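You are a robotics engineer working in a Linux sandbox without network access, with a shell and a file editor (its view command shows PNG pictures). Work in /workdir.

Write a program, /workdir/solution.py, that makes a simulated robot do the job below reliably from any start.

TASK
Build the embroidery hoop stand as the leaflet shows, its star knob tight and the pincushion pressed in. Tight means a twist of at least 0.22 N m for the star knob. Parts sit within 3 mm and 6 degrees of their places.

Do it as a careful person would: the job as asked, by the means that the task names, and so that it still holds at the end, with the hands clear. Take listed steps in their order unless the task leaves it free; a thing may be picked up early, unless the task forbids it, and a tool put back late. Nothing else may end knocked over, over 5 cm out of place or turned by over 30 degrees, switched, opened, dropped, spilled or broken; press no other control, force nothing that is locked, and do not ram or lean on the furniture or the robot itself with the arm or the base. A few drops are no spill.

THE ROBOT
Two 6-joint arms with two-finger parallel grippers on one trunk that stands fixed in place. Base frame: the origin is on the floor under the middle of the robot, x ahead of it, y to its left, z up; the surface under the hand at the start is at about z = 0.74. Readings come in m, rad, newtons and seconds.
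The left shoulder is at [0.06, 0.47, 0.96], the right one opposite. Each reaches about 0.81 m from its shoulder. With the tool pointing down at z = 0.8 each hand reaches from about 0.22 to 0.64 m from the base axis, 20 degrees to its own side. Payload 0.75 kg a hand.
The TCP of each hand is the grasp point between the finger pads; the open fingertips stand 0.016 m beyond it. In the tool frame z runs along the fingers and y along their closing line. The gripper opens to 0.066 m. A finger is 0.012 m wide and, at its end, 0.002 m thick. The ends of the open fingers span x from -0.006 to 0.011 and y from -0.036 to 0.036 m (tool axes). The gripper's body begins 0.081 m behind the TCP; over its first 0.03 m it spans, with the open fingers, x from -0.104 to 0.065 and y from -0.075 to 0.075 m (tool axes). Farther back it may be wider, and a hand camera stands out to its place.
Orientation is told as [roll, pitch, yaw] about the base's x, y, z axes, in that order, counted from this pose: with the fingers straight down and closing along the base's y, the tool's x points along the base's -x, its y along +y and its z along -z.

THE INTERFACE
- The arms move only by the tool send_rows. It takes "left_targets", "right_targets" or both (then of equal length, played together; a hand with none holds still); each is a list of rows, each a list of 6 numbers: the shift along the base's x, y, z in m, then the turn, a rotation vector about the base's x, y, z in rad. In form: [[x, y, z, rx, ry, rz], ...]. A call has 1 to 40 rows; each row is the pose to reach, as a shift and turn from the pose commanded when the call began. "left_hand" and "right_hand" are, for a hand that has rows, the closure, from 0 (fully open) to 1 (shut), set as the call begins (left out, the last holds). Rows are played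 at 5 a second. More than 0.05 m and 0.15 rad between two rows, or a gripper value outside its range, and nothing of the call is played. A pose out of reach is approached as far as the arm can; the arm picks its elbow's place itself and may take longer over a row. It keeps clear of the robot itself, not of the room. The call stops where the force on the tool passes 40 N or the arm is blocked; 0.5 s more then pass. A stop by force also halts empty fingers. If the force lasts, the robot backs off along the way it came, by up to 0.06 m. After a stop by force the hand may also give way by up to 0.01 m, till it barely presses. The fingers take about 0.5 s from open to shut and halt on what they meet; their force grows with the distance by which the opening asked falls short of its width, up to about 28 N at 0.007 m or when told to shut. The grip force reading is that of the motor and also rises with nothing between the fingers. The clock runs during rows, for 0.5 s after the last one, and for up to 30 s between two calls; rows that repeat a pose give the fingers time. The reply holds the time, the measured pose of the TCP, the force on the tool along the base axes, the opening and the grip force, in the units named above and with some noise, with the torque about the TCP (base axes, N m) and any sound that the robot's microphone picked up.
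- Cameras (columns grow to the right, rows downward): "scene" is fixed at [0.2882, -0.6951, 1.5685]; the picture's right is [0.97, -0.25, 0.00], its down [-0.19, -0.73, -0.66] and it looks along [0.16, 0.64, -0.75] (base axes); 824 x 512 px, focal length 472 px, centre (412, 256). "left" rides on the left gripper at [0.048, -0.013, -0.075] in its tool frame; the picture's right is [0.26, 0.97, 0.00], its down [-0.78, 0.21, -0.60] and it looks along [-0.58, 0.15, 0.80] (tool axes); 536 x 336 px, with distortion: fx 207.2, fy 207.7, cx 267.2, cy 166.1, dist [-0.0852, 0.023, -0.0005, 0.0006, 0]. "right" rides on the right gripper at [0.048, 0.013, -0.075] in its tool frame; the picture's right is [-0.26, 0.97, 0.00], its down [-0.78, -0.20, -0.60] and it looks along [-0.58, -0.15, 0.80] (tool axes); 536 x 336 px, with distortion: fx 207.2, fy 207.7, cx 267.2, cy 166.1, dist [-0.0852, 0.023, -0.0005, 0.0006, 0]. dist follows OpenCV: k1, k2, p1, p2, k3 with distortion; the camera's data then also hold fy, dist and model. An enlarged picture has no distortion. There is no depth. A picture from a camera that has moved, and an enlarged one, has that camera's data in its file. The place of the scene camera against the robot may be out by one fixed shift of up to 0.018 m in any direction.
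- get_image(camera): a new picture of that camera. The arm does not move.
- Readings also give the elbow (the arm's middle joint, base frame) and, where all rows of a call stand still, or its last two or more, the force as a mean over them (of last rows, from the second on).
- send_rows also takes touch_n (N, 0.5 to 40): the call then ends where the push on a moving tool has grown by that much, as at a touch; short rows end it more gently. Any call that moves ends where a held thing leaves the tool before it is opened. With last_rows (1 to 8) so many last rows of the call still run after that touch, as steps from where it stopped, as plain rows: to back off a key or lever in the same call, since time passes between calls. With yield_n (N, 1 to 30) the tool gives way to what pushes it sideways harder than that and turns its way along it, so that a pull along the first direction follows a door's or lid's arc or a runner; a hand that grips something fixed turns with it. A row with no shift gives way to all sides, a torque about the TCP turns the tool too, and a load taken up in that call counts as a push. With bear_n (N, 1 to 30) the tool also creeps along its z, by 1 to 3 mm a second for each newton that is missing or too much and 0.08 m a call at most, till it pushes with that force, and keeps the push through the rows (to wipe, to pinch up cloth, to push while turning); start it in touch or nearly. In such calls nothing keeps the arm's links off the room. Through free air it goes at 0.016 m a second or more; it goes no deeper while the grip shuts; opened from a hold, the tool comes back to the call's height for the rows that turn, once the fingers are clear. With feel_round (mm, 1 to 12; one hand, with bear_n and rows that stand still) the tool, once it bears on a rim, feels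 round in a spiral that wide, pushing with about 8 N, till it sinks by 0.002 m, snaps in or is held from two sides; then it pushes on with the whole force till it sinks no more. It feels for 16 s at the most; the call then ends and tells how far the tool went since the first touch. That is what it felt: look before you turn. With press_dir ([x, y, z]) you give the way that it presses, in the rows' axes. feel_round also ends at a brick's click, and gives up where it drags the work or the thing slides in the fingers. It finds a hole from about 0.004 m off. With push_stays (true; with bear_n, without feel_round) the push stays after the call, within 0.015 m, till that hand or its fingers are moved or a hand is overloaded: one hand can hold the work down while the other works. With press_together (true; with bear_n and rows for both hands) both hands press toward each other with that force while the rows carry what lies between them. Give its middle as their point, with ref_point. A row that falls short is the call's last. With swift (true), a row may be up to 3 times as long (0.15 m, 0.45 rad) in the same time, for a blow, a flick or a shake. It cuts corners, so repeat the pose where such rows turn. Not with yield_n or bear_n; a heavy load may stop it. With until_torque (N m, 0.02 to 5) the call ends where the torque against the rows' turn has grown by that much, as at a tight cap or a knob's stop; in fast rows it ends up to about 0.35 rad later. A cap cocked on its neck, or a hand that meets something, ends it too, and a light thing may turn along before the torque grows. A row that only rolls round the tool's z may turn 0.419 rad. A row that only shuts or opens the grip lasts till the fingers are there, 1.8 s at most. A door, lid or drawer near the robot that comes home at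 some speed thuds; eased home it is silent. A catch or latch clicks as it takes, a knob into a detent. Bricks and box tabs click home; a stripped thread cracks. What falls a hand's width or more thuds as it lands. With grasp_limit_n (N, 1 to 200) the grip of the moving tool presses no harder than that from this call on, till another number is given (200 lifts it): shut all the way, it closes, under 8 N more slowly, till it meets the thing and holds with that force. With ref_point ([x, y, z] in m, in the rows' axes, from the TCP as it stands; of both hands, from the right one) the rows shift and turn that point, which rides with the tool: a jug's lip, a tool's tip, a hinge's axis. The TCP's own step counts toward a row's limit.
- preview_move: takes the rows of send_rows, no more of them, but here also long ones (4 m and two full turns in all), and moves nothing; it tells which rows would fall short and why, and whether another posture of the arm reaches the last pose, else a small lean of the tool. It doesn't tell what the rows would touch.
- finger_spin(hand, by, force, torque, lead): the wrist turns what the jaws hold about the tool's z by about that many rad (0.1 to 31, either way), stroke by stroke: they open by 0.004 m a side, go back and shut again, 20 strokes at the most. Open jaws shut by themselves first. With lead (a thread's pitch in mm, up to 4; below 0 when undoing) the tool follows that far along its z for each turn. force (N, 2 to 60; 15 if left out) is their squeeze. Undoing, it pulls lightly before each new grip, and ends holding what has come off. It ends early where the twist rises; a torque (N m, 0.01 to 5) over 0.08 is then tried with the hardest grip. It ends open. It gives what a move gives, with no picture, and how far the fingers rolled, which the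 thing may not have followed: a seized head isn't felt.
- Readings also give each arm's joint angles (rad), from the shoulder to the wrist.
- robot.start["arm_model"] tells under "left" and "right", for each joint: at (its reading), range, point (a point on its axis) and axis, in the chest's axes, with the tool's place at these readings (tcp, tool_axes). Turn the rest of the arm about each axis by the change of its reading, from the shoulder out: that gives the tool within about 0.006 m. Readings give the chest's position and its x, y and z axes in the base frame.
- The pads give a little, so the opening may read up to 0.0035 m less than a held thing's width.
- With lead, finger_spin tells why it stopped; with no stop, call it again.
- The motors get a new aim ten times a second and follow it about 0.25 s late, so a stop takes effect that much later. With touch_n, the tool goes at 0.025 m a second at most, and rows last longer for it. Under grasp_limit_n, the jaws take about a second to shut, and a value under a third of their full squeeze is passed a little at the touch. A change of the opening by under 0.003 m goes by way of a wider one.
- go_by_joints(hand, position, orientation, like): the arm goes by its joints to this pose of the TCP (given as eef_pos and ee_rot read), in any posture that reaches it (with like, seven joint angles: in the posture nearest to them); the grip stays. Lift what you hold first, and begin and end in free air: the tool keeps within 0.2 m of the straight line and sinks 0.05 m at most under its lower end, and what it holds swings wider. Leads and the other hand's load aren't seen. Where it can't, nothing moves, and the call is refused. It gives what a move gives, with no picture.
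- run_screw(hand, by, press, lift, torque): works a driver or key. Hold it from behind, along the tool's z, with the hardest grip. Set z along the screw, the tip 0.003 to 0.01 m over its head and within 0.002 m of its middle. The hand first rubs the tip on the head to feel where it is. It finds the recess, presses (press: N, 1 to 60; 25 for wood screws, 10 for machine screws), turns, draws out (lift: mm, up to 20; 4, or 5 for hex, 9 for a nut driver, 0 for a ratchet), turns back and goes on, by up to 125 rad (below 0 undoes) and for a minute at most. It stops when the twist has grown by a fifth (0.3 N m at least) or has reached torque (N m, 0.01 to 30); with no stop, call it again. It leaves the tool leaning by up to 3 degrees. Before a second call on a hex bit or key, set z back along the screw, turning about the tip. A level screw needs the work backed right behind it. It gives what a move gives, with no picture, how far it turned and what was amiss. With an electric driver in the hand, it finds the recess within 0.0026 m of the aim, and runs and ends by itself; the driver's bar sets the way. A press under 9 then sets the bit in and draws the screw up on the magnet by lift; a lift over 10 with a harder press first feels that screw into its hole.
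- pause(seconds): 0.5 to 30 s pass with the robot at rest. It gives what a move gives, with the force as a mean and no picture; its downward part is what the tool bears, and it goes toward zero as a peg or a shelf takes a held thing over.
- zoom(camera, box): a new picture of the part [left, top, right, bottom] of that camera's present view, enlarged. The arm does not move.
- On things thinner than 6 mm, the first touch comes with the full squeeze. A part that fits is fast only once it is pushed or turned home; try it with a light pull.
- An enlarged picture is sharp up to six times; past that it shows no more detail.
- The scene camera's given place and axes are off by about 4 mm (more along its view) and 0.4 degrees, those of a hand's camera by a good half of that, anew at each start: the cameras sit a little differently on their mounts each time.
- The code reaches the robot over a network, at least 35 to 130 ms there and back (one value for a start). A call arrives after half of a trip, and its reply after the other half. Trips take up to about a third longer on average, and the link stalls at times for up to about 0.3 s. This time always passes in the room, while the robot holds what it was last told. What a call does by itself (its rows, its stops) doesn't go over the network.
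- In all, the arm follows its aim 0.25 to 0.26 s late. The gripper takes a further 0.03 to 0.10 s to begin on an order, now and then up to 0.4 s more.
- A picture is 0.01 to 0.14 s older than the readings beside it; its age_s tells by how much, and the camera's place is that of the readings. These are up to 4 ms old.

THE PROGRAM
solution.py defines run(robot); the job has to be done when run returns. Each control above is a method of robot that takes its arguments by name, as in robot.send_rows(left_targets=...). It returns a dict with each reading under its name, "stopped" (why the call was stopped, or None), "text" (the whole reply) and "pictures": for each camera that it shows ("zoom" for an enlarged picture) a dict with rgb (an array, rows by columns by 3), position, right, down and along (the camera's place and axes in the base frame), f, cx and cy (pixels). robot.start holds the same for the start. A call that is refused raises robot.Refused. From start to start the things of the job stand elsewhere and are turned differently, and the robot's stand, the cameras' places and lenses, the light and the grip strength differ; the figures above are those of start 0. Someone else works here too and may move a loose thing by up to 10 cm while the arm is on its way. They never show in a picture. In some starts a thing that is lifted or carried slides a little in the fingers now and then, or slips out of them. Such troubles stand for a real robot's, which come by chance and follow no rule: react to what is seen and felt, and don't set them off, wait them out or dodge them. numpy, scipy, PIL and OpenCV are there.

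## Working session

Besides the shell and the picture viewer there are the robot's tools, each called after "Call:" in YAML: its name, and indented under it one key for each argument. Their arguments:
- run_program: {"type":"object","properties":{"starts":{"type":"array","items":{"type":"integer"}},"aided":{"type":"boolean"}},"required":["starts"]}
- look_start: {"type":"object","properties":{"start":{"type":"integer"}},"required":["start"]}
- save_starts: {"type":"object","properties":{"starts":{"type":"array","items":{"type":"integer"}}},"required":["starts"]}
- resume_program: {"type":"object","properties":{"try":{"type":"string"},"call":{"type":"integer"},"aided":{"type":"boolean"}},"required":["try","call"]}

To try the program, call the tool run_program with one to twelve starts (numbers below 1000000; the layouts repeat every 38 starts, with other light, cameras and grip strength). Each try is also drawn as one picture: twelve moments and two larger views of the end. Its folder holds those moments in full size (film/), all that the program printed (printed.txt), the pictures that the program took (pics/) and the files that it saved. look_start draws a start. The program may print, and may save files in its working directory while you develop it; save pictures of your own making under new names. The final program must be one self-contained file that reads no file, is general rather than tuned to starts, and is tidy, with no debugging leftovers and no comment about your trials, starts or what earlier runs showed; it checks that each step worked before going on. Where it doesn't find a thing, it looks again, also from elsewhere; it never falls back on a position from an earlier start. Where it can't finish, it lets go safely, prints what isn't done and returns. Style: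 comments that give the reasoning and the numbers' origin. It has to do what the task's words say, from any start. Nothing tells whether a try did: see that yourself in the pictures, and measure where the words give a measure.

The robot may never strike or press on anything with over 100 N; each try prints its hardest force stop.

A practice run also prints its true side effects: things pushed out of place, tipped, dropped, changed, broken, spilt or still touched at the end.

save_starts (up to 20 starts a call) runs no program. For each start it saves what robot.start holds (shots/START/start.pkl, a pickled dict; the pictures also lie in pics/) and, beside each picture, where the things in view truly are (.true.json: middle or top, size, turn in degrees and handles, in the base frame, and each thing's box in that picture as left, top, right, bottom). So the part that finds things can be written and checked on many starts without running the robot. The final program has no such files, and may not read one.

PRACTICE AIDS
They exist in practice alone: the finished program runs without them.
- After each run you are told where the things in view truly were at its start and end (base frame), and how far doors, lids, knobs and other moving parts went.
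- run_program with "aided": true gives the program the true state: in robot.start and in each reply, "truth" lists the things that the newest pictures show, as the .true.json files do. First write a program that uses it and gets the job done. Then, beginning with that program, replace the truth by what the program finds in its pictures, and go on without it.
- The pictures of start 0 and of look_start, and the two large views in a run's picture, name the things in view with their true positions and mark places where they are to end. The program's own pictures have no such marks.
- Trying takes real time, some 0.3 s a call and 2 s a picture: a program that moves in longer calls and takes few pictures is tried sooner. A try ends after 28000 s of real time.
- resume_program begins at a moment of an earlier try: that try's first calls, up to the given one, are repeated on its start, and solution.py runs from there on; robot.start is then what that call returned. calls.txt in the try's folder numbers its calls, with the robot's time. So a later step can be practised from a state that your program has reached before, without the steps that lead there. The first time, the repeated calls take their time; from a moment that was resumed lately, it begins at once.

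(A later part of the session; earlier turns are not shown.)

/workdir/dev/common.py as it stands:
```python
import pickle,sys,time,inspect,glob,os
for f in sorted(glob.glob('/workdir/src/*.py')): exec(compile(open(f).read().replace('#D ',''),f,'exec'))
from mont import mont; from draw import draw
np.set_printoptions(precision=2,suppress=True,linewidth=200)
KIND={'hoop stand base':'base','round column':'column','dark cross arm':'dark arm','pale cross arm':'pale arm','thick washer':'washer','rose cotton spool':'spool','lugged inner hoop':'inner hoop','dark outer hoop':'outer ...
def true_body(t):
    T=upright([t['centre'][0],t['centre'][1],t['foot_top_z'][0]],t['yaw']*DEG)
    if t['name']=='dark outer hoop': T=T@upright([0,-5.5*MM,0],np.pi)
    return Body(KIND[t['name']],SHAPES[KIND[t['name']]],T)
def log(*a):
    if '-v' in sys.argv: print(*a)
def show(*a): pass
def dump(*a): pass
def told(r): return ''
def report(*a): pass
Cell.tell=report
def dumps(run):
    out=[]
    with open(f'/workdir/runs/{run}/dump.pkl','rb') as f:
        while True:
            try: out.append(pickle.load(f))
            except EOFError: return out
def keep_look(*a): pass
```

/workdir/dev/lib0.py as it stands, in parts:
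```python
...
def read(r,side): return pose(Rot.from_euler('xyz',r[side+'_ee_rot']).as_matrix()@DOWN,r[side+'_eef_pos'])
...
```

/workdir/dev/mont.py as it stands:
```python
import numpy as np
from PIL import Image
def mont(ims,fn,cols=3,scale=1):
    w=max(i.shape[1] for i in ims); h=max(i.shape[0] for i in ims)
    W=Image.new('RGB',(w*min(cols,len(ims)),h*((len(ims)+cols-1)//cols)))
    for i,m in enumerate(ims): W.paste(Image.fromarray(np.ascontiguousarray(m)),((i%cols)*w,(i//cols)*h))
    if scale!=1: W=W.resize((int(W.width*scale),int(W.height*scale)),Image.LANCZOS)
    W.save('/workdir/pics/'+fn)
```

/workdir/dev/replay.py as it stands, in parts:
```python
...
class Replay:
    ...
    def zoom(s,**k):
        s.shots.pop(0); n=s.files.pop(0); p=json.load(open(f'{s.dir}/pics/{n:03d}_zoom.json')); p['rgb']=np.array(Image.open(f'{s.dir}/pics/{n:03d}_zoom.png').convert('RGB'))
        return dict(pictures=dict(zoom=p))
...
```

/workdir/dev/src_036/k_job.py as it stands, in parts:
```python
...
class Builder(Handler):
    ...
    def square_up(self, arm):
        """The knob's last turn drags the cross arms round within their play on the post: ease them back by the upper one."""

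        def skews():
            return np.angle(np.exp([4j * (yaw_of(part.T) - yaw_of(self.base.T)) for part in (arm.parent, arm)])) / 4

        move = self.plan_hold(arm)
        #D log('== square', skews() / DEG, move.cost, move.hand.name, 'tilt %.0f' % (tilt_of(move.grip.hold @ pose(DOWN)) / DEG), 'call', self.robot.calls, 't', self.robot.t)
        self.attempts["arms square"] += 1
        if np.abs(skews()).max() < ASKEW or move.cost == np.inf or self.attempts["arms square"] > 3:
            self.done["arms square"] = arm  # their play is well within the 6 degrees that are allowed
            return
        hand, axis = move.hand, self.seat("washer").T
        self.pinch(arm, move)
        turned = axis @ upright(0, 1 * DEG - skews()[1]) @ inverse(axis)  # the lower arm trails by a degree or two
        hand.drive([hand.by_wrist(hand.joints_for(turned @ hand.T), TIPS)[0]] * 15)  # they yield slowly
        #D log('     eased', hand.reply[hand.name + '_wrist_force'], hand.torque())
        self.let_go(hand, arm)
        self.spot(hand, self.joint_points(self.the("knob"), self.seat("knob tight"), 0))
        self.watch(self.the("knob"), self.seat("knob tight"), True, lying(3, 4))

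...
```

Call:
run_program:
  starts: [28,29,30,31,32]
  aided: false

```text
start 28: the program ran to its end; ended at 1154 s after 629 calls; force stops 0; side effects: none; picture: runs/037_start28/film.png
truly, at the start (base frame, m): hoop stand base middle [0.441, 0.074, 0.785], turned 176.0 degrees; round column middle [0.466, -0.054, 0.766], turned 172.0 degrees; dark cross arm middle [0.381, 0.353, 0.763], turned -87.0 degrees; pale cross arm middle [0.318, 0.349, 0.763], turned -87.0 degrees; thick washer middle [0.325, -0.165, 0.759], turned -90.0 degrees; rose cotton spool middle [0.308, -0.047, 0.76], turned 140.0 degrees; lugged inner hoop middle [0.568, 0.415, 0.764], turned 20.0 degrees; dark outer hoop middle [0.566, -0.264, 0.761], turned 68.0 degrees; hoop leg middle [0.385, -0.105, 0.791], turned -90.0 degrees; hoop leg middle [0.385, -0.165, 0.791], turned -90.0 degrees; hoop leg middle [0.385, -0.225, 0.791], turned -90.0 degrees; hoop leg middle [0.385, -0.285, 0.791], turned -90.0 degrees; star knob middle [0.383, -0.381, 0.751], turned -55.0 degrees; pincushion middle [0.604, 0.034, 0.761], turned -167.0 degrees; leg parts board middle [0.445, -0.195, 0.755], turned -90.0 degrees; hoop parts board middle [0.446, 0.356, 0.748], turned -87.0 degrees
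truly, at the end (base frame, m): hoop stand base middle [0.366, 0.071, 0.785], turned 179.0 degrees; round column middle [0.401, 0.071, 0.782], turned -96.0 degrees; dark cross arm middle [0.401, 0.071, 0.807], turned -1.0 degrees; pale cross arm middle [0.401, 0.071, 0.807], turned 88.0 degrees; thick washer middle [0.401, 0.071, 0.817], turned 21.0 degrees; rose cotton spool middle [0.284, 0.029, 0.784], turned -8.0 degrees; lugged inner hoop middle [0.4, 0.071, 0.892], turned 179.0 degrees; dark outer hoop middle [0.4, 0.076, 0.894], turned 0.0 degrees; hoop leg middle [0.403, 0.131, 0.849], turned -153.0 degrees; hoop leg middle [0.341, 0.072, 0.849], turned 73.0 degrees; hoop leg middle [0.398, 0.011, 0.849], turned -124.0 degrees; hoop leg middle [0.461, 0.069, 0.849], turned -117.0 degrees; star knob middle [0.401, 0.071, 0.83], turned -169.0 degrees; pincushion middle [0.284, 0.11, 0.776], turned -27.0 degrees; hoop parts board middle [0.446, 0.356, 0.748], turned -87.0 degrees; leg parts board middle [0.445, -0.194, 0.755], turned -90.0 degrees
The knob withstands 0.33 N m.
The stand is built.

start 29: the program ran to its end; ended at 1146 s after 624 calls; force stops 0; side effects: none; picture: runs/037_start29/film.png
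truly, at the start (base frame, m): hoop stand base middle [0.478, 0.025, 0.785], turned -87.0 degrees; round column middle [0.388, -0.396, 0.758], turned 77.0 degrees; dark cross arm middle [0.532, 0.211, 0.763], turned 13.0 degrees; pale cross arm middle [0.331, 0.143, 0.747], turned 117.0 degrees; thick washer middle [0.319, -0.127, 0.743], turned 68.0 degrees; rose cotton spool middle [0.371, -0.158, 0.776], turned -91.0 degrees; lugged inner hoop middle [0.557, 0.39, 0.764], turned -63.0 degrees; dark outer hoop middle [0.571, -0.301, 0.763], turned -170.0 degrees; hoop leg middle [0.443, -0.157, 0.791], turned -87.0 degrees; hoop leg middle [0.446, -0.217, 0.791], turned -87.0 degrees; hoop leg middle [0.448, -0.277, 0.791], turned -87.0 degrees; hoop leg middle [0.451, -0.337, 0.791], turned -87.0 degrees; star knob middle [0.379, -0.32, 0.767], turned 55.0 degrees; pincushion middle [0.641, -0.066, 0.761], turned -16.0 degrees; hoop parts board middle [0.473, 0.307, 0.748], turned -85.0 degrees; leg parts board middle [0.507, -0.244, 0.755], turned -87.0 degrees
truly, at the end (base frame, m): hoop stand base middle [0.376, 0.019, 0.785], turned -80.0 degrees; round column middle [0.37, 0.053, 0.782], turned 83.0 degrees; dark cross arm middle [0.37, 0.053, 0.807], turned -82.0 degrees; pale cross arm middle [0.37, 0.054, 0.807], turned -172.0 degrees; thick washer middle [0.37, 0.053, 0.817], turned 42.0 degrees; rose cotton spool middle [0.431, -0.056, 0.784], turned 66.0 degrees; lugged inner hoop middle [0.37, 0.053, 0.892], turned 8.0 degrees; dark outer hoop middle [0.365, 0.052, 0.894], turned 99.0 degrees; hoop leg middle [0.378, -0.006, 0.849], turned 71.0 degrees; hoop leg middle [0.31, 0.045, 0.849], turned -145.0 degrees; hoop leg middle [0.429, 0.062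, 0.849], turned -141.0 degrees; hoop leg middle [0.362, 0.113, 0.849], turned -98.0 degrees; star knob middle [0.37, 0.054, 0.83], turned 71.0 degrees; pincushion middle [0.352, -0.068, 0.776], turned -81.0 degrees; hoop parts board middle [0.473, 0.307, 0.748], turned -85.0 degrees; leg parts board middle [0.507, -0.244, 0.755], turned -87.0 degrees
The knob withstands 0.32 N m.
The stand is built.

start 30: the program ran to its end; ended at 1188 s after 640 calls; force stops 0; side effects: none; picture: runs/037_start30/film.png
truly, at the start (base frame, m): hoop stand base middle [0.56, 0.087, 0.785], turned 104.0 degrees; round column middle [0.371, -0.09, 0.758], turned 171.0 degrees; dark cross arm middle [0.592, 0.295, 0.763], turned 2.0 degrees; pale cross arm middle [0.456, 0.404, 0.763], turned 108.0 degrees; thick washer middle [0.409, -0.288, 0.759], turned 59.0 degrees; rose cotton spool middle [0.411, -0.351, 0.76], turned -98.0 degrees; lugged inner hoop middle [0.59, 0.424, 0.764], turned -87.0 degrees; dark outer hoop middle [0.604, -0.199, 0.763], turned -140.0 degrees; hoop leg middle [0.485, -0.105, 0.791], turned -90.0 degrees; hoop leg middle [0.485, -0.165, 0.791], turned -90.0 degrees; hoop leg middle [0.485, -0.225, 0.791], turned -90.0 degrees; hoop leg middle [0.485, -0.285, 0.791], turned -90.0 degrees; star knob middle [0.382, -0.222, 0.758], turned -102.0 degrees; pincushion middle [0.486, -0.39, 0.761], turned -38.0 degrees; hoop parts board middle [0.523, 0.372, 0.748], turned -87.0 degrees; leg parts board middle [0.545, -0.195, 0.755], turned -90.0 degrees
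truly, at the end (base frame, m): hoop stand base middle [0.42, 0.072, 0.785], turned 92.0 degrees; round column middle [0.421, 0.038, 0.782], turned -118.0 degrees; dark cross arm middle [0.421, 0.037, 0.807], turned -90.0 degrees; pale cross arm middle [0.421, 0.037, 0.807], turned -179.0 degrees; thick washer middle [0.421, 0.037, 0.817], turned -23.0 degrees; rose cotton spool middle [0.375, 0.153, 0.784], turned -89.0 degrees; lugged inner hoop middle [0.42, 0.038, 0.892], turned -90.0 degrees; dark outer hoop middle [0.425, 0.038, 0.894], turned -88.0 degrees; hoop leg middle [0.421, -0.023, 0.849], turned 10.0 degrees; hoop leg middle [0.361, 0.036, 0.849], turned -147.0 degrees; hoop leg middle [0.481, 0.038, 0.849], turned -118.0 degrees; hoop leg middle [0.42, 0.097, 0.849], turned -103.0 degrees; star knob middle [0.421, 0.037, 0.83], turned 49.0 degrees; pincushion middle [0.455, 0.156, 0.776], turned -74.0 degrees; hoop parts board middle [0.523, 0.372, 0.748], turned -87.0 degrees; leg parts board middle [0.545, -0.195, 0.755], turned -90.0 degrees
The knob withstands 0.29 N m.
The stand is built.

start 31: the program ran to its end; ended at 1209 s after 653 calls; force stops 0; side effects: none; picture: runs/037_start31/film.png
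truly, at the start (base frame, m): hoop stand base middle [0.509, -0.02, 0.785], turned -56.0 degrees; round column middle [0.328, -0.13, 0.758], turned 60.0 degrees; dark cross arm middle [0.38, 0.313, 0.763], turned 91.0 degrees; pale cross arm middle [0.318, 0.259, 0.763], turned -93.0 degrees; thick washer middle [0.265, -0.04, 0.743], turned 74.0 degrees; rose cotton spool middle [0.293, -0.447, 0.76], turned -108.0 degrees; lugged inner hoop middle [0.572, 0.327, 0.763], turned 143.0 degrees; dark outer hoop middle [0.504, -0.299, 0.763], turned -140.0 degrees; hoop leg middle [0.385, -0.205, 0.791], turned -90.0 degrees; hoop leg middle [0.385, -0.265, 0.791], turned -90.0 degrees; hoop leg middle [0.385, -0.325, 0.791], turned -90.0 degrees; hoop leg middle [0.385, -0.385, 0.791], turned -90.0 degrees; star knob middle [0.321, -0.291, 0.767], turned 95.0 degrees; pincushion middle [0.5, -0.295, 0.768], turned -90.0 degrees; leg parts board middle [0.445, -0.295, 0.755], turned -90.0 degrees; hoop parts board middle [0.439, 0.271, 0.748], turned -92.0 degrees
truly, at the end (base frame, m): hoop stand base middle [0.388, -0.021, 0.785], turned -52.0 degrees; round column middle [0.367, 0.006, 0.782], turned -136.0 degrees; dark cross arm middle [0.367, 0.006, 0.807], turned -53.0 degrees; pale cross arm middle [0.367, 0.006, 0.807], turned 37.0 degrees; thick washer middle [0.367, 0.007, 0.817], turned 157.0 degrees; rose cotton spool middle [0.471, -0.06, 0.784], turned 96.0 degrees; lugged inner hoop middle [0.367, 0.006, 0.892], turned 127.0 degrees; dark outer hoop middle [0.362, 0.003, 0.894], turned 127.0 degrees; hoop leg middle [0.403, -0.042, 0.849], turned 129.0 degrees; hoop leg middle [0.319, -0.029, 0.849], turned -139.0 degrees; hoop leg middle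 [0.331, 0.054, 0.849], turned -117.0 degrees; hoop leg middle [0.415, 0.042, 0.849], turned -112.0 degrees; star knob middle [0.367, 0.007, 0.83], turned -21.0 degrees; pincushion middle [0.408, -0.109, 0.776], turned 56.0 degrees; leg parts board middle [0.445, -0.295, 0.755], turned -90.0 degrees; hoop parts board middle [0.439, 0.271, 0.748], turned -92.0 degrees
Trouble at the step 'pale arm': the pale arm is not where it was.
The knob withstands 0.31 N m.
The stand is built.

start 32: the program ran to its end; ended at 1145 s after 616 calls; force stops 0; side effects: none; picture: runs/037_start32/film.png
truly, at the start (base frame, m): hoop stand base middle [0.529, -0.017, 0.785], turned -2.0 degrees; round column middle [0.345, -0.405, 0.758], turned 126.0 degrees; dark cross arm middle [0.534, 0.134, 0.756], turned -27.0 degrees; pale cross arm middle [0.347, 0.364, 0.763], turned -121.0 degrees; thick washer middle [0.394, -0.246, 0.759], turned 44.0 degrees; rose cotton spool middle [0.416, -0.425, 0.76], turned 17.0 degrees; lugged inner hoop middle [0.584, 0.347, 0.764], turned -167.0 degrees; dark outer hoop middle [0.554, -0.249, 0.763], turned -140.0 degrees; hoop leg middle [0.435, -0.155, 0.791], turned -90.0 degrees; hoop leg middle [0.435, -0.215, 0.791], turned -90.0 degrees; hoop leg middle [0.435, -0.275, 0.791], turned -90.0 degrees; hoop leg middle [0.435, -0.335, 0.791], turned -90.0 degrees; star knob middle [0.35, -0.099, 0.751], turned -22.0 degrees; pincushion middle [0.55, -0.245, 0.768], turned -90.0 degrees; hoop parts board middle [0.491, 0.295, 0.748], turned -92.0 degrees; leg parts board middle [0.495, -0.245, 0.755], turned -90.0 degrees
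truly, at the end (base frame, m): hoop stand base middle [0.423, 0.019, 0.785], turned -12.0 degrees; dark cross arm middle [0.389, 0.027, 0.807], turned -14.0 degrees; pale cross arm middle [0.389, 0.027, 0.807], turned -104.0 degrees; thick washer middle [0.389, 0.027, 0.817], turned 101.0 degrees; rose cotton spool middle [0.512, 0.042, 0.784], turned -36.0 degrees; lugged inner hoop middle [0.389, 0.026, 0.892], turned 166.0 degrees; dark outer hoop middle [0.388, 0.02, 0.894], turned 167.0 degrees; hoop leg middle [0.374, -0.032, 0.849], turned -76.0 degrees; hoop leg middle [0.447, 0.012, 0.849], turned -147.0 degrees; hoop leg middle [0.404, 0.085, 0.849], turned -105.0 degrees; star knob middle [0.389, 0.027, 0.83], turned 159.0 degrees; pincushion middle [0.495, -0.036, 0.776], turned 46.0 degrees; hoop parts board middle [0.491, 0.295, 0.748], turned -92.0 degrees; leg parts board middle [0.495, -0.245, 0.755], turned -90.0 degrees
The knob withstands 0.37 N m.
The stand is built.
```

```bash
cd /workdir && cp solution.py dev/solution_037.py && rm -rf dev/src_036 && cp -r src dev/src_037 && cat > dev/last.py <<'EOF'
"""The program's last two pictures of each try, side by side."""
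import sys,glob,os,cv2,numpy as np
rows=[]
for s in sys.argv[2:]:
    f=sorted(glob.glob(f'/workdir/runs/{sys.argv[1]}_start{s}/pics/*zoom.png'),key=lambda p:int(os.path.basename(p).split('_')[0]))[-2:]
    im=np.hstack([cv2.resize(cv2.imread(x),(536,336)) for x in f]); cv2.putText(im,s,(5,22),0,.8,(0,255,255),2); rows.append(im)
cv2.imwrite('/workdir/pics/a.png',np.vstack(rows))
EOF
python dev/last.py 037 32 30
```

```text
(no output)
```

View /workdir/pics/a.png

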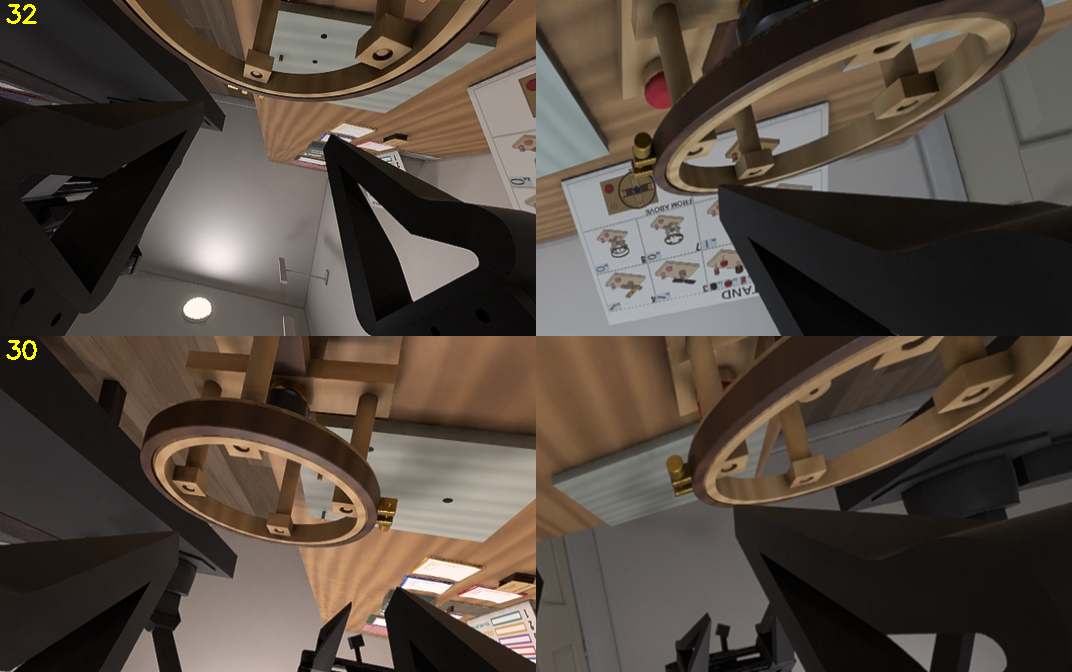

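```bash
cd /workdir && python - <<'EOF'
import glob,os,cv2,numpy as np
f=sorted(glob.glob('runs/037_start32/pics/*zoom.png'),key=lambda p:int(os.path.basename(p).split('_')[0]))
ims=[cv2.rotate(cv2.resize(cv2.imread(x),(536,336)),cv2.ROTATE_180) for x in f[-4:-2]]
cv2.imwrite('pics/a.png',np.hstack(ims))
EOF
```

```text
(no output)
```

View /workdir/pics/a.png

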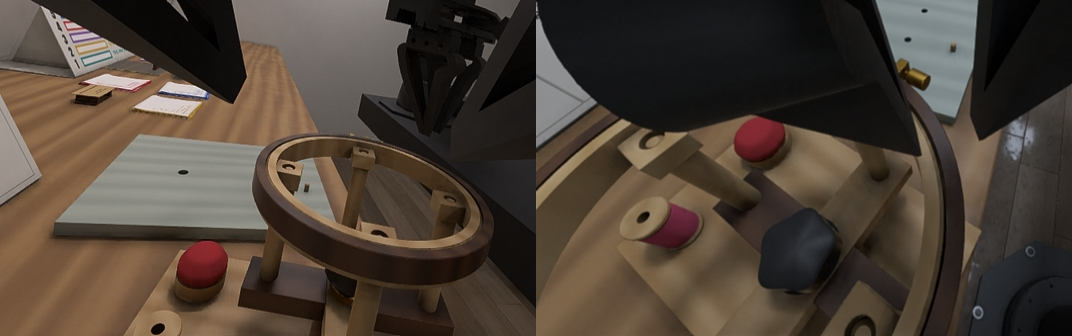

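Call:
run_program:
  starts: [33,34,35,36,37]
  aided: false

```text
start 33: the program ran to its end; ended at 1356 s after 727 calls; force stops 0; side effects: none; picture: runs/038_start33/film.png
truly, at the start (base frame, m): hoop stand base middle [0.483, 0.026, 0.785], turned -76.0 degrees; round column middle [0.28, 0.039, 0.758], turned -8.0 degrees; dark cross arm middle [0.386, 0.309, 0.763], turned -92.0 degrees; pale cross arm middle [0.328, 0.218, 0.763], turned 93.0 degrees; thick washer middle [0.303, -0.142, 0.753], turned -101.0 degrees; rose cotton spool middle [0.294, -0.085, 0.76], turned 89.0 degrees; lugged inner hoop middle [0.533, 0.374, 0.764], turned 116.0 degrees; dark outer hoop middle [0.505, -0.275, 0.763], turned -149.0 degrees; hoop leg middle [0.401, -0.164, 0.791], turned -99.0 degrees; hoop leg middle [0.392, -0.223, 0.791], turned -99.0 degrees; hoop leg middle [0.384, -0.283, 0.791], turned -99.0 degrees; hoop leg middle [0.375, -0.342, 0.791], turned -99.0 degrees; star knob middle [0.313, -0.025, 0.751], turned 39.0 degrees; pincushion middle [0.502, -0.27, 0.768], turned -99.0 degrees; hoop parts board middle [0.451, 0.307, 0.748], turned -92.0 degrees; leg parts board middle [0.447, -0.262, 0.755], turned -99.0 degrees
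truly, at the end (base frame, m): hoop stand base middle [0.416, 0.009, 0.785], turned -73.0 degrees; round column middle [0.406, 0.042, 0.782], turned -37.0 degrees; dark cross arm middle [0.406, 0.042, 0.807], turned -75.0 degrees; pale cross arm middle [0.406, 0.043, 0.807], turned 16.0 degrees; thick washer middle [0.406, 0.042, 0.817], turned 156.0 degrees; rose cotton spool middle [0.479, -0.058, 0.784], turned -135.0 degrees; lugged inner hoop middle [0.406, 0.042, 0.892], turned -164.0 degrees; dark outer hoop middle [0.402, 0.04, 0.894], turned 105.0 degrees; hoop leg middle [0.348, 0.026, 0.849], turned 1.0 degrees; hoop leg middle [0.422, -0.016, 0.849], turned -87.0 degrees; hoop leg middle [0.39, 0.1, 0.849], turned -133.0 degrees; hoop leg middle [0.464, 0.059, 0.849], turned -149.0 degrees; star knob middle [0.406, 0.043, 0.831], turned 21.0 degrees; pincushion middle [0.403, -0.08, 0.776], turned -74.0 degrees; hoop parts board middle [0.451, 0.307, 0.748], turned -92.0 degrees; leg parts board middle [0.447, -0.262, 0.755], turned -99.0 degrees
Trouble at the step 'pale arm': the pale arm has slipped out of the fingers.
The knob withstands 0.29 N m.
The stand is built.

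start 34: the program ran to its end; ended at 1254 s after 691 calls; force stops 0; side effects: none; picture: runs/038_start34/film.png
truly, at the start (base frame, m): hoop stand base middle [0.502, 0.132, 0.785], turned 1.0 degrees; round column middle [0.505, 0.266, 0.76], turned 175.0 degrees; dark cross arm middle [0.481, 0.504, 0.763], turned -77.0 degrees; pale cross arm middle [0.417, 0.431, 0.763], turned -90.0 degrees; thick washer middle [0.664, 0.128, 0.743], turned 132.0 degrees; rose cotton spool middle [0.436, 0.024, 0.76], turned 162.0 degrees; lugged inner hoop middle [0.636, 0.373, 0.764], turned -1.0 degrees; dark outer hoop middle [0.604, -0.149, 0.763], turned -140.0 degrees; hoop leg middle [0.485, -0.055, 0.791], turned -90.0 degrees; hoop leg middle [0.485, -0.115, 0.791], turned -90.0 degrees; hoop leg middle [0.485, -0.175, 0.791], turned -90.0 degrees; hoop leg middle [0.485, -0.235, 0.791], turned -90.0 degrees; star knob middle [0.371, -0.3, 0.751], turned -1.0 degrees; pincushion middle [0.6, -0.145, 0.768], turned -90.0 degrees; leg parts board middle [0.545, -0.145, 0.755], turned -90.0 degrees; hoop parts board middle [0.545, 0.432, 0.748], turned -90.0 degrees
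truly, at the end (base frame, m): hoop stand base middle [0.465, 0.067, 0.785], turned 10.0 degrees; round column middle [0.431, 0.06, 0.782], turned 144.0 degrees; dark cross arm middle [0.43, 0.06, 0.807], turned 9.0 degrees; pale cross arm middle [0.43, 0.061, 0.807], turned 99.0 degrees; thick washer middle [0.43, 0.061, 0.817], turned -174.0 degrees; rose cotton spool middle [0.538, 0.123, 0.784], turned -100.0 degrees; lugged inner hoop middle [0.429, 0.061, 0.892], turned 9.0 degrees; dark outer hoop middle [0.431, 0.055, 0.894], turned -166.0 degrees; hoop leg middle [0.44, 0.001, 0.849], turned -82.0 degrees; hoop leg middle [0.371, 0.051, 0.849], turned -96.0 degrees; hoop leg middle [0.489, 0.07, 0.849], turned -136.0 degrees; hoop leg middle [0.421, 0.12, 0.849], turned -110.0 degrees; star knob middle [0.43, 0.061, 0.83], turned -93.0 degrees; pincushion middle [0.552, 0.045, 0.776], turned -51.0 degrees; hoop parts board middle [0.545, 0.432, 0.748], turned -90.0 degrees; leg parts board middle [0.545, -0.145, 0.755], turned -90.0 degrees
The knob withstands 0.30 N m.
The stand is built.

start 35: the program ran to its end; ended at 1379 s after 706 calls; force stops 0; side effects: none; picture: runs/038_start35/film.png
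truly, at the start (base frame, m): hoop stand base middle [0.505, -0.07, 0.785], turned -90.0 degrees; round column middle [0.617, -0.176, 0.758], turned 175.0 degrees; dark cross arm middle [0.438, 0.154, 0.763], turned -94.0 degrees; pale cross arm middle [0.384, 0.309, 0.763], turned -93.0 degrees; thick washer middle [0.4, -0.213, 0.751], turned 58.0 degrees; rose cotton spool middle [0.48, -0.508, 0.76], turned -7.0 degrees; lugged inner hoop middle [0.597, 0.267, 0.764], turned -5.0 degrees; dark outer hoop middle [0.554, -0.349, 0.763], turned -140.0 degrees; hoop leg middle [0.435, -0.255, 0.791], turned -90.0 degrees; hoop leg middle [0.435, -0.315, 0.791], turned -90.0 degrees; hoop leg middle [0.435, -0.375, 0.791], turned -90.0 degrees; hoop leg middle [0.435, -0.435, 0.791], turned -90.0 degrees; star knob middle [0.32, -0.178, 0.751], turned -10.0 degrees; pincushion middle [0.382, -0.044, 0.761], turned 59.0 degrees; hoop parts board middle [0.509, 0.223, 0.748], turned -91.0 degrees; leg parts board middle [0.495, -0.345, 0.755], turned -90.0 degrees
truly, at the end (base frame, m): hoop stand base middle [0.387, -0.067, 0.785], turned -88.0 degrees; round column middle [0.386, -0.031, 0.782], turned 155.0 degrees; dark cross arm middle [0.386, -0.032, 0.807], turned 89.0 degrees; pale cross arm middle [0.386, -0.032, 0.807], turned 1.0 degrees; thick washer middle [0.386, -0.033, 0.817], turned -91.0 degrees; rose cotton spool middle [0.432, -0.148, 0.784], turned -73.0 degrees; lugged inner hoop middle [0.385, -0.032, 0.892], turned -1.0 degrees; dark outer hoop middle [0.38, -0.033, 0.894], turned 92.0 degrees; hoop leg middle [0.385, -0.092, 0.849], turned -177.0 degrees; hoop leg middle [0.326, -0.033, 0.849], turned 135.0 degrees; hoop leg middle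 [0.446, -0.032, 0.849], turned -44.0 degrees; hoop leg middle [0.387, 0.028, 0.849], turned -50.0 degrees; star knob middle [0.386, -0.032, 0.83], turned 36.0 degrees; pincushion middle [0.353, -0.151, 0.776], turned -2.0 degrees; leg parts board middle [0.495, -0.345, 0.755], turned -90.0 degrees; hoop parts board middle [0.509, 0.223, 0.748], turned -91.0 degrees
Trouble at the step 'column': the column is not where it was.
Trouble at the step 'washer': the jaws shut to 0 mm on the washer.
The knob withstands 0.32 N m.
The stand is built.

start 36: the program ran to its end; ended at 1254 s after 637 calls; force stops 0; side effects: none; picture: runs/038_start36/film.png
truly, at the start (base frame, m): hoop stand base middle [0.549, 0.024, 0.785], turned -83.0 degrees; round column middle [0.354, -0.055, 0.758], turned 98.0 degrees; dark cross arm middle [0.44, 0.261, 0.763], turned -77.0 degrees; pale cross arm middle [0.33, 0.161, 0.756], turned -123.0 degrees; thick washer middle [0.449, -0.405, 0.743], turned -114.0 degrees; rose cotton spool middle [0.321, -0.113, 0.76], turned 131.0 degrees; lugged inner hoop middle [0.601, 0.36, 0.764], turned -98.0 degrees; dark outer hoop middle [0.554, -0.249, 0.763], turned -140.0 degrees; hoop leg middle [0.435, -0.155, 0.791], turned -90.0 degrees; hoop leg middle [0.435, -0.215, 0.791], turned -90.0 degrees; hoop leg middle [0.435, -0.275, 0.791], turned -90.0 degrees; hoop leg middle [0.435, -0.335, 0.791], turned -90.0 degrees; star knob middle [0.319, -0.288, 0.758], turned -83.0 degrees; pincushion middle [0.55, -0.245, 0.768], turned -90.0 degrees; hoop parts board middle [0.48, 0.321, 0.748], turned -95.0 degrees; leg parts board middle [0.495, -0.245, 0.755], turned -90.0 degrees
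truly, at the end (base frame, m): hoop stand base middle [0.459, 0.023, 0.785], turned -80.0 degrees; round column middle [0.453, 0.056, 0.782], turned 57.0 degrees; dark cross arm middle [0.453, 0.057, 0.807], turned 99.0 degrees; pale cross arm middle [0.453, 0.057, 0.807], turned 10.0 degrees; thick washer middle [0.453, 0.057, 0.817], turned -110.0 degrees; rose cotton spool middle [0.515, -0.05, 0.784], turned -173.0 degrees; lugged inner hoop middle [0.453, 0.058, 0.892], turned -81.0 degrees; dark outer hoop middle [0.447, 0.056, 0.894], turned 100.0 degrees; hoop leg middle [0.394, 0.047, 0.849], turned -140.0 degrees; hoop leg middle [0.462, -0.002, 0.849], turned -102.0 degrees; hoop leg middle [0.443, 0.116, 0.849], turned -111.0 degrees; hoop leg middle [0.512, 0.068, 0.849], turned -140.0 degrees; star knob middle [0.453, 0.057, 0.831], turned -20.0 degrees; pincushion middle [0.437, -0.065, 0.776], turned -93.0 degrees; hoop parts board middle [0.48, 0.321, 0.748], turned -95.0 degrees; leg parts board middle [0.495, -0.245, 0.755], turned -90.0 degrees
The knob withstands 0.31 N m.
The stand is built.

start 37: the program ran to its end; ended at 1226 s after 644 calls; force stops 0; side effects: none; picture: runs/038_start37/film.png
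truly, at the start (base frame, m): hoop stand base middle [0.614, 0.094, 0.785], turned -109.0 degrees; round column middle [0.42, -0.285, 0.774], turned -146.0 degrees; dark cross arm middle [0.467, 0.37, 0.763], turned -88.0 degrees; pale cross arm middle [0.404, 0.368, 0.763], turned -88.0 degrees; thick washer middle [0.372, -0.123, 0.743], turned 176.0 degrees; rose cotton spool middle [0.378, -0.354, 0.76], turned -29.0 degrees; lugged inner hoop middle [0.631, 0.436, 0.764], turned -101.0 degrees; dark outer hoop middle [0.604, -0.199, 0.763], turned -140.0 degrees; hoop leg middle [0.485, -0.105, 0.791], turned -90.0 degrees; hoop leg middle [0.485, -0.165, 0.791], turned -90.0 degrees; hoop leg middle [0.485, -0.225, 0.791], turned -90.0 degrees; hoop leg middle [0.485, -0.285, 0.791], turned -90.0 degrees; star knob middle [0.476, -0.363, 0.751], turned 171.0 degrees; pincushion middle [0.399, 0.082, 0.761], turned -105.0 degrees; leg parts board middle [0.545, -0.195, 0.755], turned -90.0 degrees; hoop parts board middle [0.532, 0.372, 0.748], turned -88.0 degrees
truly, at the end (base frame, m): hoop stand base middle [0.441, 0.053, 0.785], turned -91.0 degrees; round column middle [0.441, 0.087, 0.782], turned -12.0 degrees; dark cross arm middle [0.441, 0.088, 0.807], turned -94.0 degrees; pale cross arm middle [0.441, 0.088, 0.807], turned 177.0 degrees; thick washer middle [0.441, 0.088, 0.817], turned -112.0 degrees; rose cotton spool middle [0.481, -0.03, 0.784], turned -80.0 degrees; lugged inner hoop middle [0.442, 0.089, 0.892], turned -95.0 degrees; dark outer hoop middle [0.437, 0.089, 0.894], turned 87.0 degrees; hoop leg middle [0.446, 0.148, 0.849], turned 179.0 degrees; hoop leg middle [0.501, 0.084, 0.849], turned -16.0 degrees; hoop leg middle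 [0.381, 0.092, 0.849], turned 27.0 degrees; hoop leg middle [0.437, 0.029, 0.849], turned -108.0 degrees; star knob middle [0.441, 0.088, 0.83], turned 64.0 degrees; pincushion middle [0.401, -0.028, 0.776], turned 5.0 degrees; hoop parts board middle [0.532, 0.372, 0.748], turned -88.0 degrees; leg parts board middle [0.545, -0.195, 0.755], turned -90.0 degrees
The knob withstands 0.30 N m.
The stand is built.
```

```bash
cd /workdir; for d in runs/031_start* runs/033_start* runs/035_start*; do echo "$(basename $d) $(grep -a -o '== square \[[^]]*\] [0-9.]\{3\}\|eased.*' $d/log.txt | sed 's/== square//; s/\(\.[0-9][0-9]\)[0-9]*/\1/g' | tr '\n' ' ') | $(grep -a -o '\(dark\|pale\|inner\|outer\) *[0-9.]* yaw [-0-9]*' $d/log.txt | tr '\n' ' ') $(grep -a VERDICT $d/log.txt | grep -o 'leg [0-9.]*' | cut -c5- | tr '\n' ' ') $(grep -a -o '== clamp [-0-9.]*' $d/log.txt | tr '\n' ' ')"; done
```

```text
031_start116  [-1.38 -2.7 ] 0.8 eased [0.1, 0.4, -0.8] -0.20  [-0.48 -1.72] 1.2  |   
031_start121  |   
031_start38  [-1.44 -2.89] 0.8 eased [-5.8, 8.5, 0.0] -0.08  [-0.9  -1.82] 0.9 eased [-3.7, 5.0, 0.0] -0.25  [-0.1  -0.69] 0.8  |  0.6 1.5 1.1 0.9  
031_start42  [-1.38 -3.33] 0.8 eased [6.6, 4.7, 1.2] -0.22  [-0.24 -1.73] 0.8  | pale  0.1 yaw -2  1.6 0.8 0.8 1.9  
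031_start46  [-2.1 -3.5] 0.8 eased [0.4, 1.0, 0.0] -0.22  [-1.38 -2.18] 0.9 eased [-2.7, 4.3, 0.3] -0.20  [-0.46 -0.76] 0.9  |   
031_start47  [-1.68 -3.13] 0.9 eased [-5.8, -4.7, -0.6] -0.07  [-0.76 -2.04] 0.9 eased [-1.5, 0.0, 0.0] -0.23  [-0.05 -0.86] 0.9  |  0.2 2.1 1.0 1.1  
031_start79  [-1.96 -3.42] 0.7 eased [0.1, 0.3, 0.4] -0.17  [-0.79 -1.61] 0.9  | dark  0.2 yaw -2 pale  1.1 yaw -2 inner 1.1 yaw -2  2.3 3.3 1.1 3.2  
031_start95  [-2.56 -3.86] 0.8 eased [-1.1, -1.9, -1.3] -0.21  [-1.91 -2.82] 0.9 eased [-4.7, 4.9, -0.3] -0.25  [-1.04 -1.83] 0.8 eased [-4.5, -4.9, 0.2] -0.25  [-0.2  -0.45] 0.9  |  0.3 2.3 0.9 0.2  
033_start20  [-1.63 -3.35] 0.9 eased [-5.3, -10.4, -0.2] -0.10  [-1.   -2.36] 1.0 eased [-4.2, -5.2, -0.5] -0.18  [-0.66 -1.91] 1.0 eased [-5.7, -9.9, -0.1] -0.20  [-0.59 -1.72] 1.2  |  1.0 1.5 1.2 1.6  == clamp 8.8 == clamp 0.4 
033_start21  [-2.21 -3.67] 0.9 eased [-6.4, 3.6, 0.4] -0.08  [-1.57 -2.44] 1.0 eased [0.7, -0.4, 0.1] -0.24  [-0.89 -1.16] 0.9  | outer 1.8 yaw -3  1.1 1.6 0.6 1.0  == clamp 0.2 
033_start22  [-1.47 -2.99] 0.8 eased [1.6, 3.2, 0.5] -0.11  [-0.83 -1.97] 0.9 eased [-2.7, -4.6, 0.0] -0.12  [ 0.09 -0.55] 0.9  | outer 1.2 yaw 2  0.2 1.3 0.5 0.9  == clamp 9.0 == clamp 1.5 
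033_start23  [-0.63 -2.19] 0.8 eased [3.3, -4.1, -0.7] -0.27  [-0.04 -0.95] 0.9  |  1.2 1.0 0.8 0.1  == clamp -0.3 
033_start24  [-2.83 -3.49] 0.8 eased [0.6, -2.5, 0.3] -0.06  [-2.34 -2.52] 0.9 eased [-2.3, 3.2, 0.1] -0.18  [-1.3  -1.06] 0.9  |  0.9 1.1 1.2 0.9  == clamp -0.4 
033_start25  |   
033_start26  [-1.02 -2.36] 0.8 eased [4.5, 7.1, -0.1] -0.15  [-0.07 -0.77] 0.9  |  0.4 1.7 1.3 0.7  == clamp 8.6 == clamp 0.6 
033_start27  [-1.78 -3.35] 0.7 eased [3.6, -6.7, 0.6] -0.20  [-0.76 -1.6 ] 0.9  | dark  0.2 yaw -2 pale  0.8 yaw -2 inner 0.2 yaw -2  2.5 2.3 2.1 2.2  == clamp -0.3 
035_start39  [-1.86 -2.97] 0.8 eased [0.6, 2.5, -0.2] -0.24  [-0.81 -1.54] 0.9  | dark  0.4 yaw -2 inner 1.2 yaw -2  2.0 2.3 2.0 1.8  == clamp 0.1 
035_start43  [-2.04 -3.57] 0.8 eased [-1.3, 4.2, -0.5] -0.23  [-1.22 -2.16] 0.8 eased [0.8, -2.4, 0.1] -0.16  [-0.4 -0.9] 0.8  |   
035_start49  [-1.81 -3.4 ] 0.8 eased [-0.6, 1.6, 0.3] -0.29  [-0.79 -1.51] 0.8  |   
035_start50  [-2.39 -3.57] 0.9 eased [-0.2, -1.3, -0.1] 0.01  [-1.71 -2.17] 1.0 eased [3.3, -5.7, 0.4] -0.08  [-0.94 -0.88] 0.9  |  1.1 0.9 1.2 1.7  == clamp 0.8 
035_start52  [-2.84 -3.78] 0.9 eased [5.3, -4.6, 0.3] -0.16  [-1.84 -1.92] 0.8 eased [-3.2, 0.6, -0.4] -0.19  [-1.23 -0.96] 0.8  |   
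035_start53  [-1.34 -2.68] 1.0 eased [3.5, -4.4, 0.9] -0.23  [-0.81 -1.52] 0.9  | dark  0.7 yaw -2 inner 0.4 yaw -2  1.6 1.6 2.1 2.0  == clamp -0.4 
035_start63  [-1.94 -3.46] 0.8 eased [2.4, -6.6, 0.5] -0.21  [-1.21 -2.29] 0.8 eased [1.3, -4.6, 0.8] -0.22  [-0.08 -0.43] 0.9  |  0.7 1.1 1.6 1.4  == clamp -0.5 
035_start92  [-2.13 -2.25] 0.8 eased [0.4, -2.1, 0.2] -0.07  [-0.96 -1.77] 0.9  | pale  0.6 yaw -2  0.3 2.0 2.1 2.6  == clamp 0.2 
```

```bash
cd /workdir && cat dev/tq.py; python dev/tq.py 033 20 21 22 23 24 26 27; python dev/tq.py 035 39 43 49 50 53 63 92
```

```text
import re,sys,numpy as np
for s in sys.argv[2:]:
    out=[];v=[]
    for l in open(f'/workdir/runs/{sys.argv[1]}_start{s}/log.txt'):
        if '== tighten' in l: out.append('|')
        m=re.search(r'twist q6 \S+ tq (-?\d+)',l)
        if m: out.append(m.group(1)); v.append(int(m.group(1)))
    if v: print(s,'n',len(v),'median',np.median(v),'first half %.1f sd %.1f:'%(np.mean(v[:len(v)//2]),np.std(v[:len(v)//2])),*out[-24:])
20 n 86 median 16.0 first half 15.0 sd 2.3: 18 16 17 | 18 15 17 16 18 17 13 16 24 18 26 28 28 | 35 29 35 41 47 48
21 n 87 median 14.0 first half 13.6 sd 2.2: 18 | 13 11 20 15 13 8 13 14 22 21 27 26 24 29 27 32 34 40 38 | 46 53
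22 n 89 median 12.0 first half 11.4 sd 2.8: 14 | 14 10 11 11 13 12 12 14 15 16 14 | 21 20 26 26 32 28 33 38 44 43
23 n 89 median 12.0 first half 12.3 sd 2.4: | 7 9 6 8 7 7 10 9 13 13 20 | 19 21 20 20 25 26 31 28 37 41 45
24 n 85 median 13.0 first half 12.5 sd 2.2: 9 13 15 | 13 16 11 17 18 11 13 24 23 19 25 29 35 36 42 42 | 19 61 56
26 n 82 median 13.5 first half 13.3 sd 2.3: 12 12 12 12 15 13 | 16 14 13 11 14 11 12 17 17 21 19 28 | 31 42 40 48
27 n 88 median 16.0 first half 16.1 sd 2.2: | 18 16 15 12 13 15 15 18 22 25 28 22 19 30 | 28 33 42 43 23 39 50 53
39 n 82 median 15.0 first half 13.9 sd 2.0: 15 19 18 12 14 15 | 13 9 12 14 15 15 17 14 18 22 23 28 35 | 33 43 49
43 n 87 median 15.0 first half 13.9 sd 2.6: 15 | 16 16 14 14 12 12 15 14 16 19 27 | 29 29 23 30 34 38 28 39 48 57
49 n 89 median 16.0 first half 15.0 sd 2.4: 12 9 17 15 18 13 19 14 22 21 24 22 24 | 19 29 32 37 39 30 38 42 46 56
50 n 88 median 15.0 first half 14.0 sd 2.4: 19 | 12 17 11 18 14 13 12 15 21 20 24 27 24 30 32 33 | 32 33 33 44 49
53 n 84 median 16.0 first half 16.0 sd 2.5: 20 9 14 15 | 15 11 13 18 21 17 18 22 20 19 23 | 23 22 34 39 40 48 49
63 n 88 median 19.0 first half 18.9 sd 2.5: 17 15 | 16 17 16 19 21 21 16 16 22 30 30 27 37 | 33 36 40 39 47 46 56
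92 n 84 median 16.0 first half 16.3 sd 2.3: 17 15 17 13 16 | 16 15 16 19 15 17 14 22 22 33 28 34 36 31 | 39 49 46
```

```bash
cd /workdir/dev && cat > ky.py <<'EOF'
"""True turn of knob, arms and hoops against the base, from the knob's last stroke on."""
from common import *
import re
for run in sys.argv[1:]:
    t0=max(float(m) for m in re.findall(r'twist q6.* t ([0-9.]+)',open(f'/workdir/runs/{run}/log.txt').read())); out={}; base=None
    for d in dumps(run):
        if d[0]!='truth' or d[2]<t0: continue
        y={KIND.get(n):y for n,p,y,k in d[3]}
        if 'base' not in y: continue
        for k,st in (('knob',360),('dark arm',90),('pale arm',90),('outer hoop',180)):
            if k in y and (k!='outer hoop' or [p for n,p,_,_ in d[3] if KIND.get(n)==k][0][2]<.8945>.89): out.setdefault(k,[]).append((y[k]-y['base']+st/2)%st-st/2)
    print(run,*['%s %s'%(k[:4],' '.join('%.1f'%np.mean(c) for c in [v[:1]]+np.array_split(v[1:],6))) for k,v in out.items() if k!='outer hoop'],sep=' | ')
EOF
python ky.py 031_start79 031_start38 033_start2{0,1,2,3,4,6,7} 035_start{39,53,92}
```

```text
031_start79 | knob -58.0 -56.4 -56.0 -56.0 -56.0 -56.0 -56.0 | dark -2.0 -1.0 0.0 0.0 -0.9 -1.3 -2.0 | pale -4.0 -2.4 -2.0 -2.0 -2.0 -2.0 -2.0
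031_start38 | knob -147.0 -145.6 -145.0 -145.0 -145.0 -145.0 -145.0 | dark -2.0 -0.4 0.7 1.1 0.0 0.0 0.0 | pale -4.0 -1.8 -0.1 0.0 0.0 0.0 0.0
033_start20 | knob -178.0 -177.1 -177.0 -177.0 -177.0 -177.0 -177.0 | dark -1.0 -0.3 0.0 0.0 -1.0 -1.0 -1.0 | pale -3.0 -1.7 -1.1 -1.0 -1.0 -1.0 -1.0
033_start21 | knob -89.0 -88.5 -88.0 -88.0 -88.0 -88.0 -88.0 | dark -2.0 -1.5 -1.0 -2.5 -0.9 -1.0 -1.0 | pale -4.0 -2.1 -1.0 -1.0 -1.0 -1.0 -1.0
033_start22 | knob -106.0 -104.6 -104.0 -104.0 -104.0 -104.0 -104.0 | dark -1.0 -0.5 0.1 0.1 0.0 0.0 -0.2 | pale -3.0 -1.1 0.0 0.0 0.0 0.0 0.0
033_start23 | knob -29.0 -28.2 -28.0 -28.0 -28.0 -28.0 -28.0 | dark -1.0 -0.1 0.1 0.0 -0.2 -1.0 -1.0 | pale -2.0 -1.2 -1.0 -0.9 0.0 0.0 0.0
033_start24 | knob 74.0 74.8 75.0 75.0 75.0 75.0 75.0 | dark -3.0 -1.6 -1.0 -0.6 -0.1 0.0 0.0 | pale -4.0 -1.8 -1.0 -0.1 0.0 0.0 0.0
033_start26 | knob 20.0 20.0 20.0 20.4 21.0 21.0 21.0 | dark -1.0 -0.2 -0.3 -0.6 -0.5 -1.0 -1.0 | pale -2.0 -1.2 -1.0 -1.0 -1.0 -1.0 -1.0
033_start27 | knob -66.0 -65.2 -65.0 -65.0 -65.0 -65.0 -65.0 | dark -2.0 -1.2 -1.0 -1.0 -1.4 -2.0 -2.0 | pale -4.0 -2.4 -2.0 -2.0 -2.0 -2.0 -2.0
035_start39 | knob -146.0 -145.1 -145.0 -145.0 -145.0 -145.0 -145.0 | dark -2.0 -1.1 -1.1 -1.0 -1.3 -2.0 -2.0 | pale -3.0 -2.1 -2.0 -2.0 -2.0 -1.3 -1.0
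035_start53 | knob 103.0 103.9 104.0 104.0 104.0 104.0 104.0 | dark -1.0 -1.0 -1.5 -1.4 -2.0 -2.0 -2.0 | pale -3.0 -2.1 -2.0 -1.1 -1.0 -1.0 -1.0
035_start92 | knob 96.0 96.8 97.0 97.0 97.0 97.0 97.0 | dark -2.0 -1.1 0.0 0.0 -0.4 -1.0 -1.0 | pale -4.0 -2.4 -2.0 -2.0 -2.0 -2.0 -2.0
```

```bash
cd /workdir && tail -8 runs/033_start21/log.txt | cut -c1-220; ls runs/033_start21/v*.jpg | tail -1; python dev/last.py 038 34; python - <<'EOF'
import cv2,glob,numpy as np
a=cv2.imread('/workdir/pics/a.png'); b=cv2.imread(sorted(glob.glob('/workdir/runs/033_start21/v*.jpg'))[-1]); b=cv2.resize(b,(a.shape[1],int(b.shape[0]*a.shape[1]/b.shape[1])))
cv2.imwrite('/workdir/pics/a.png',np.vstack([a,b]))
EOF
```

```text
       approach lean 0.53 after 0
     peck 10.5 [-0.94 -1.    9.34] F [-3.7, -5.1, -1.6] w 5.3 t 1207.8
v91   watch  off [-0.86 -0.8   8.48 -0.43  0.44 -0.19] sup [0.71 0.67 0.77 0.72] slid 0.2 LOW pale arm 47/41 drift [ 0.21 -1.04  0.98] [ 0.09  0.71 -0.25]
v92   watch WIDE off [-0.85 -0.46 -0.16  0.44 -0.26  0.07] sup [0.7  0.8  0.75 0.73] slid 0.3 LOW pale arm 46/40 drift [ 0.24 -1.    1.55] [ 0.36  0.55 -0.07]
== clamp 0.2 call 652 t 1212.5
BUILT
VERDICT 13 colum 0.4; dark  0.4; pale  0.4; washe 0.9; spool 0.4; inner 1.4; outer 1.8 yaw -3 tilt 0; leg 1.1; leg 1.6; leg 0.6; leg 1.0; knob 0.4; pincu 0.6
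END 1231.1 calls 658 pics 178 cpu 106 06:15:20 mem 531
runs/033_start21/v092.jpg
```

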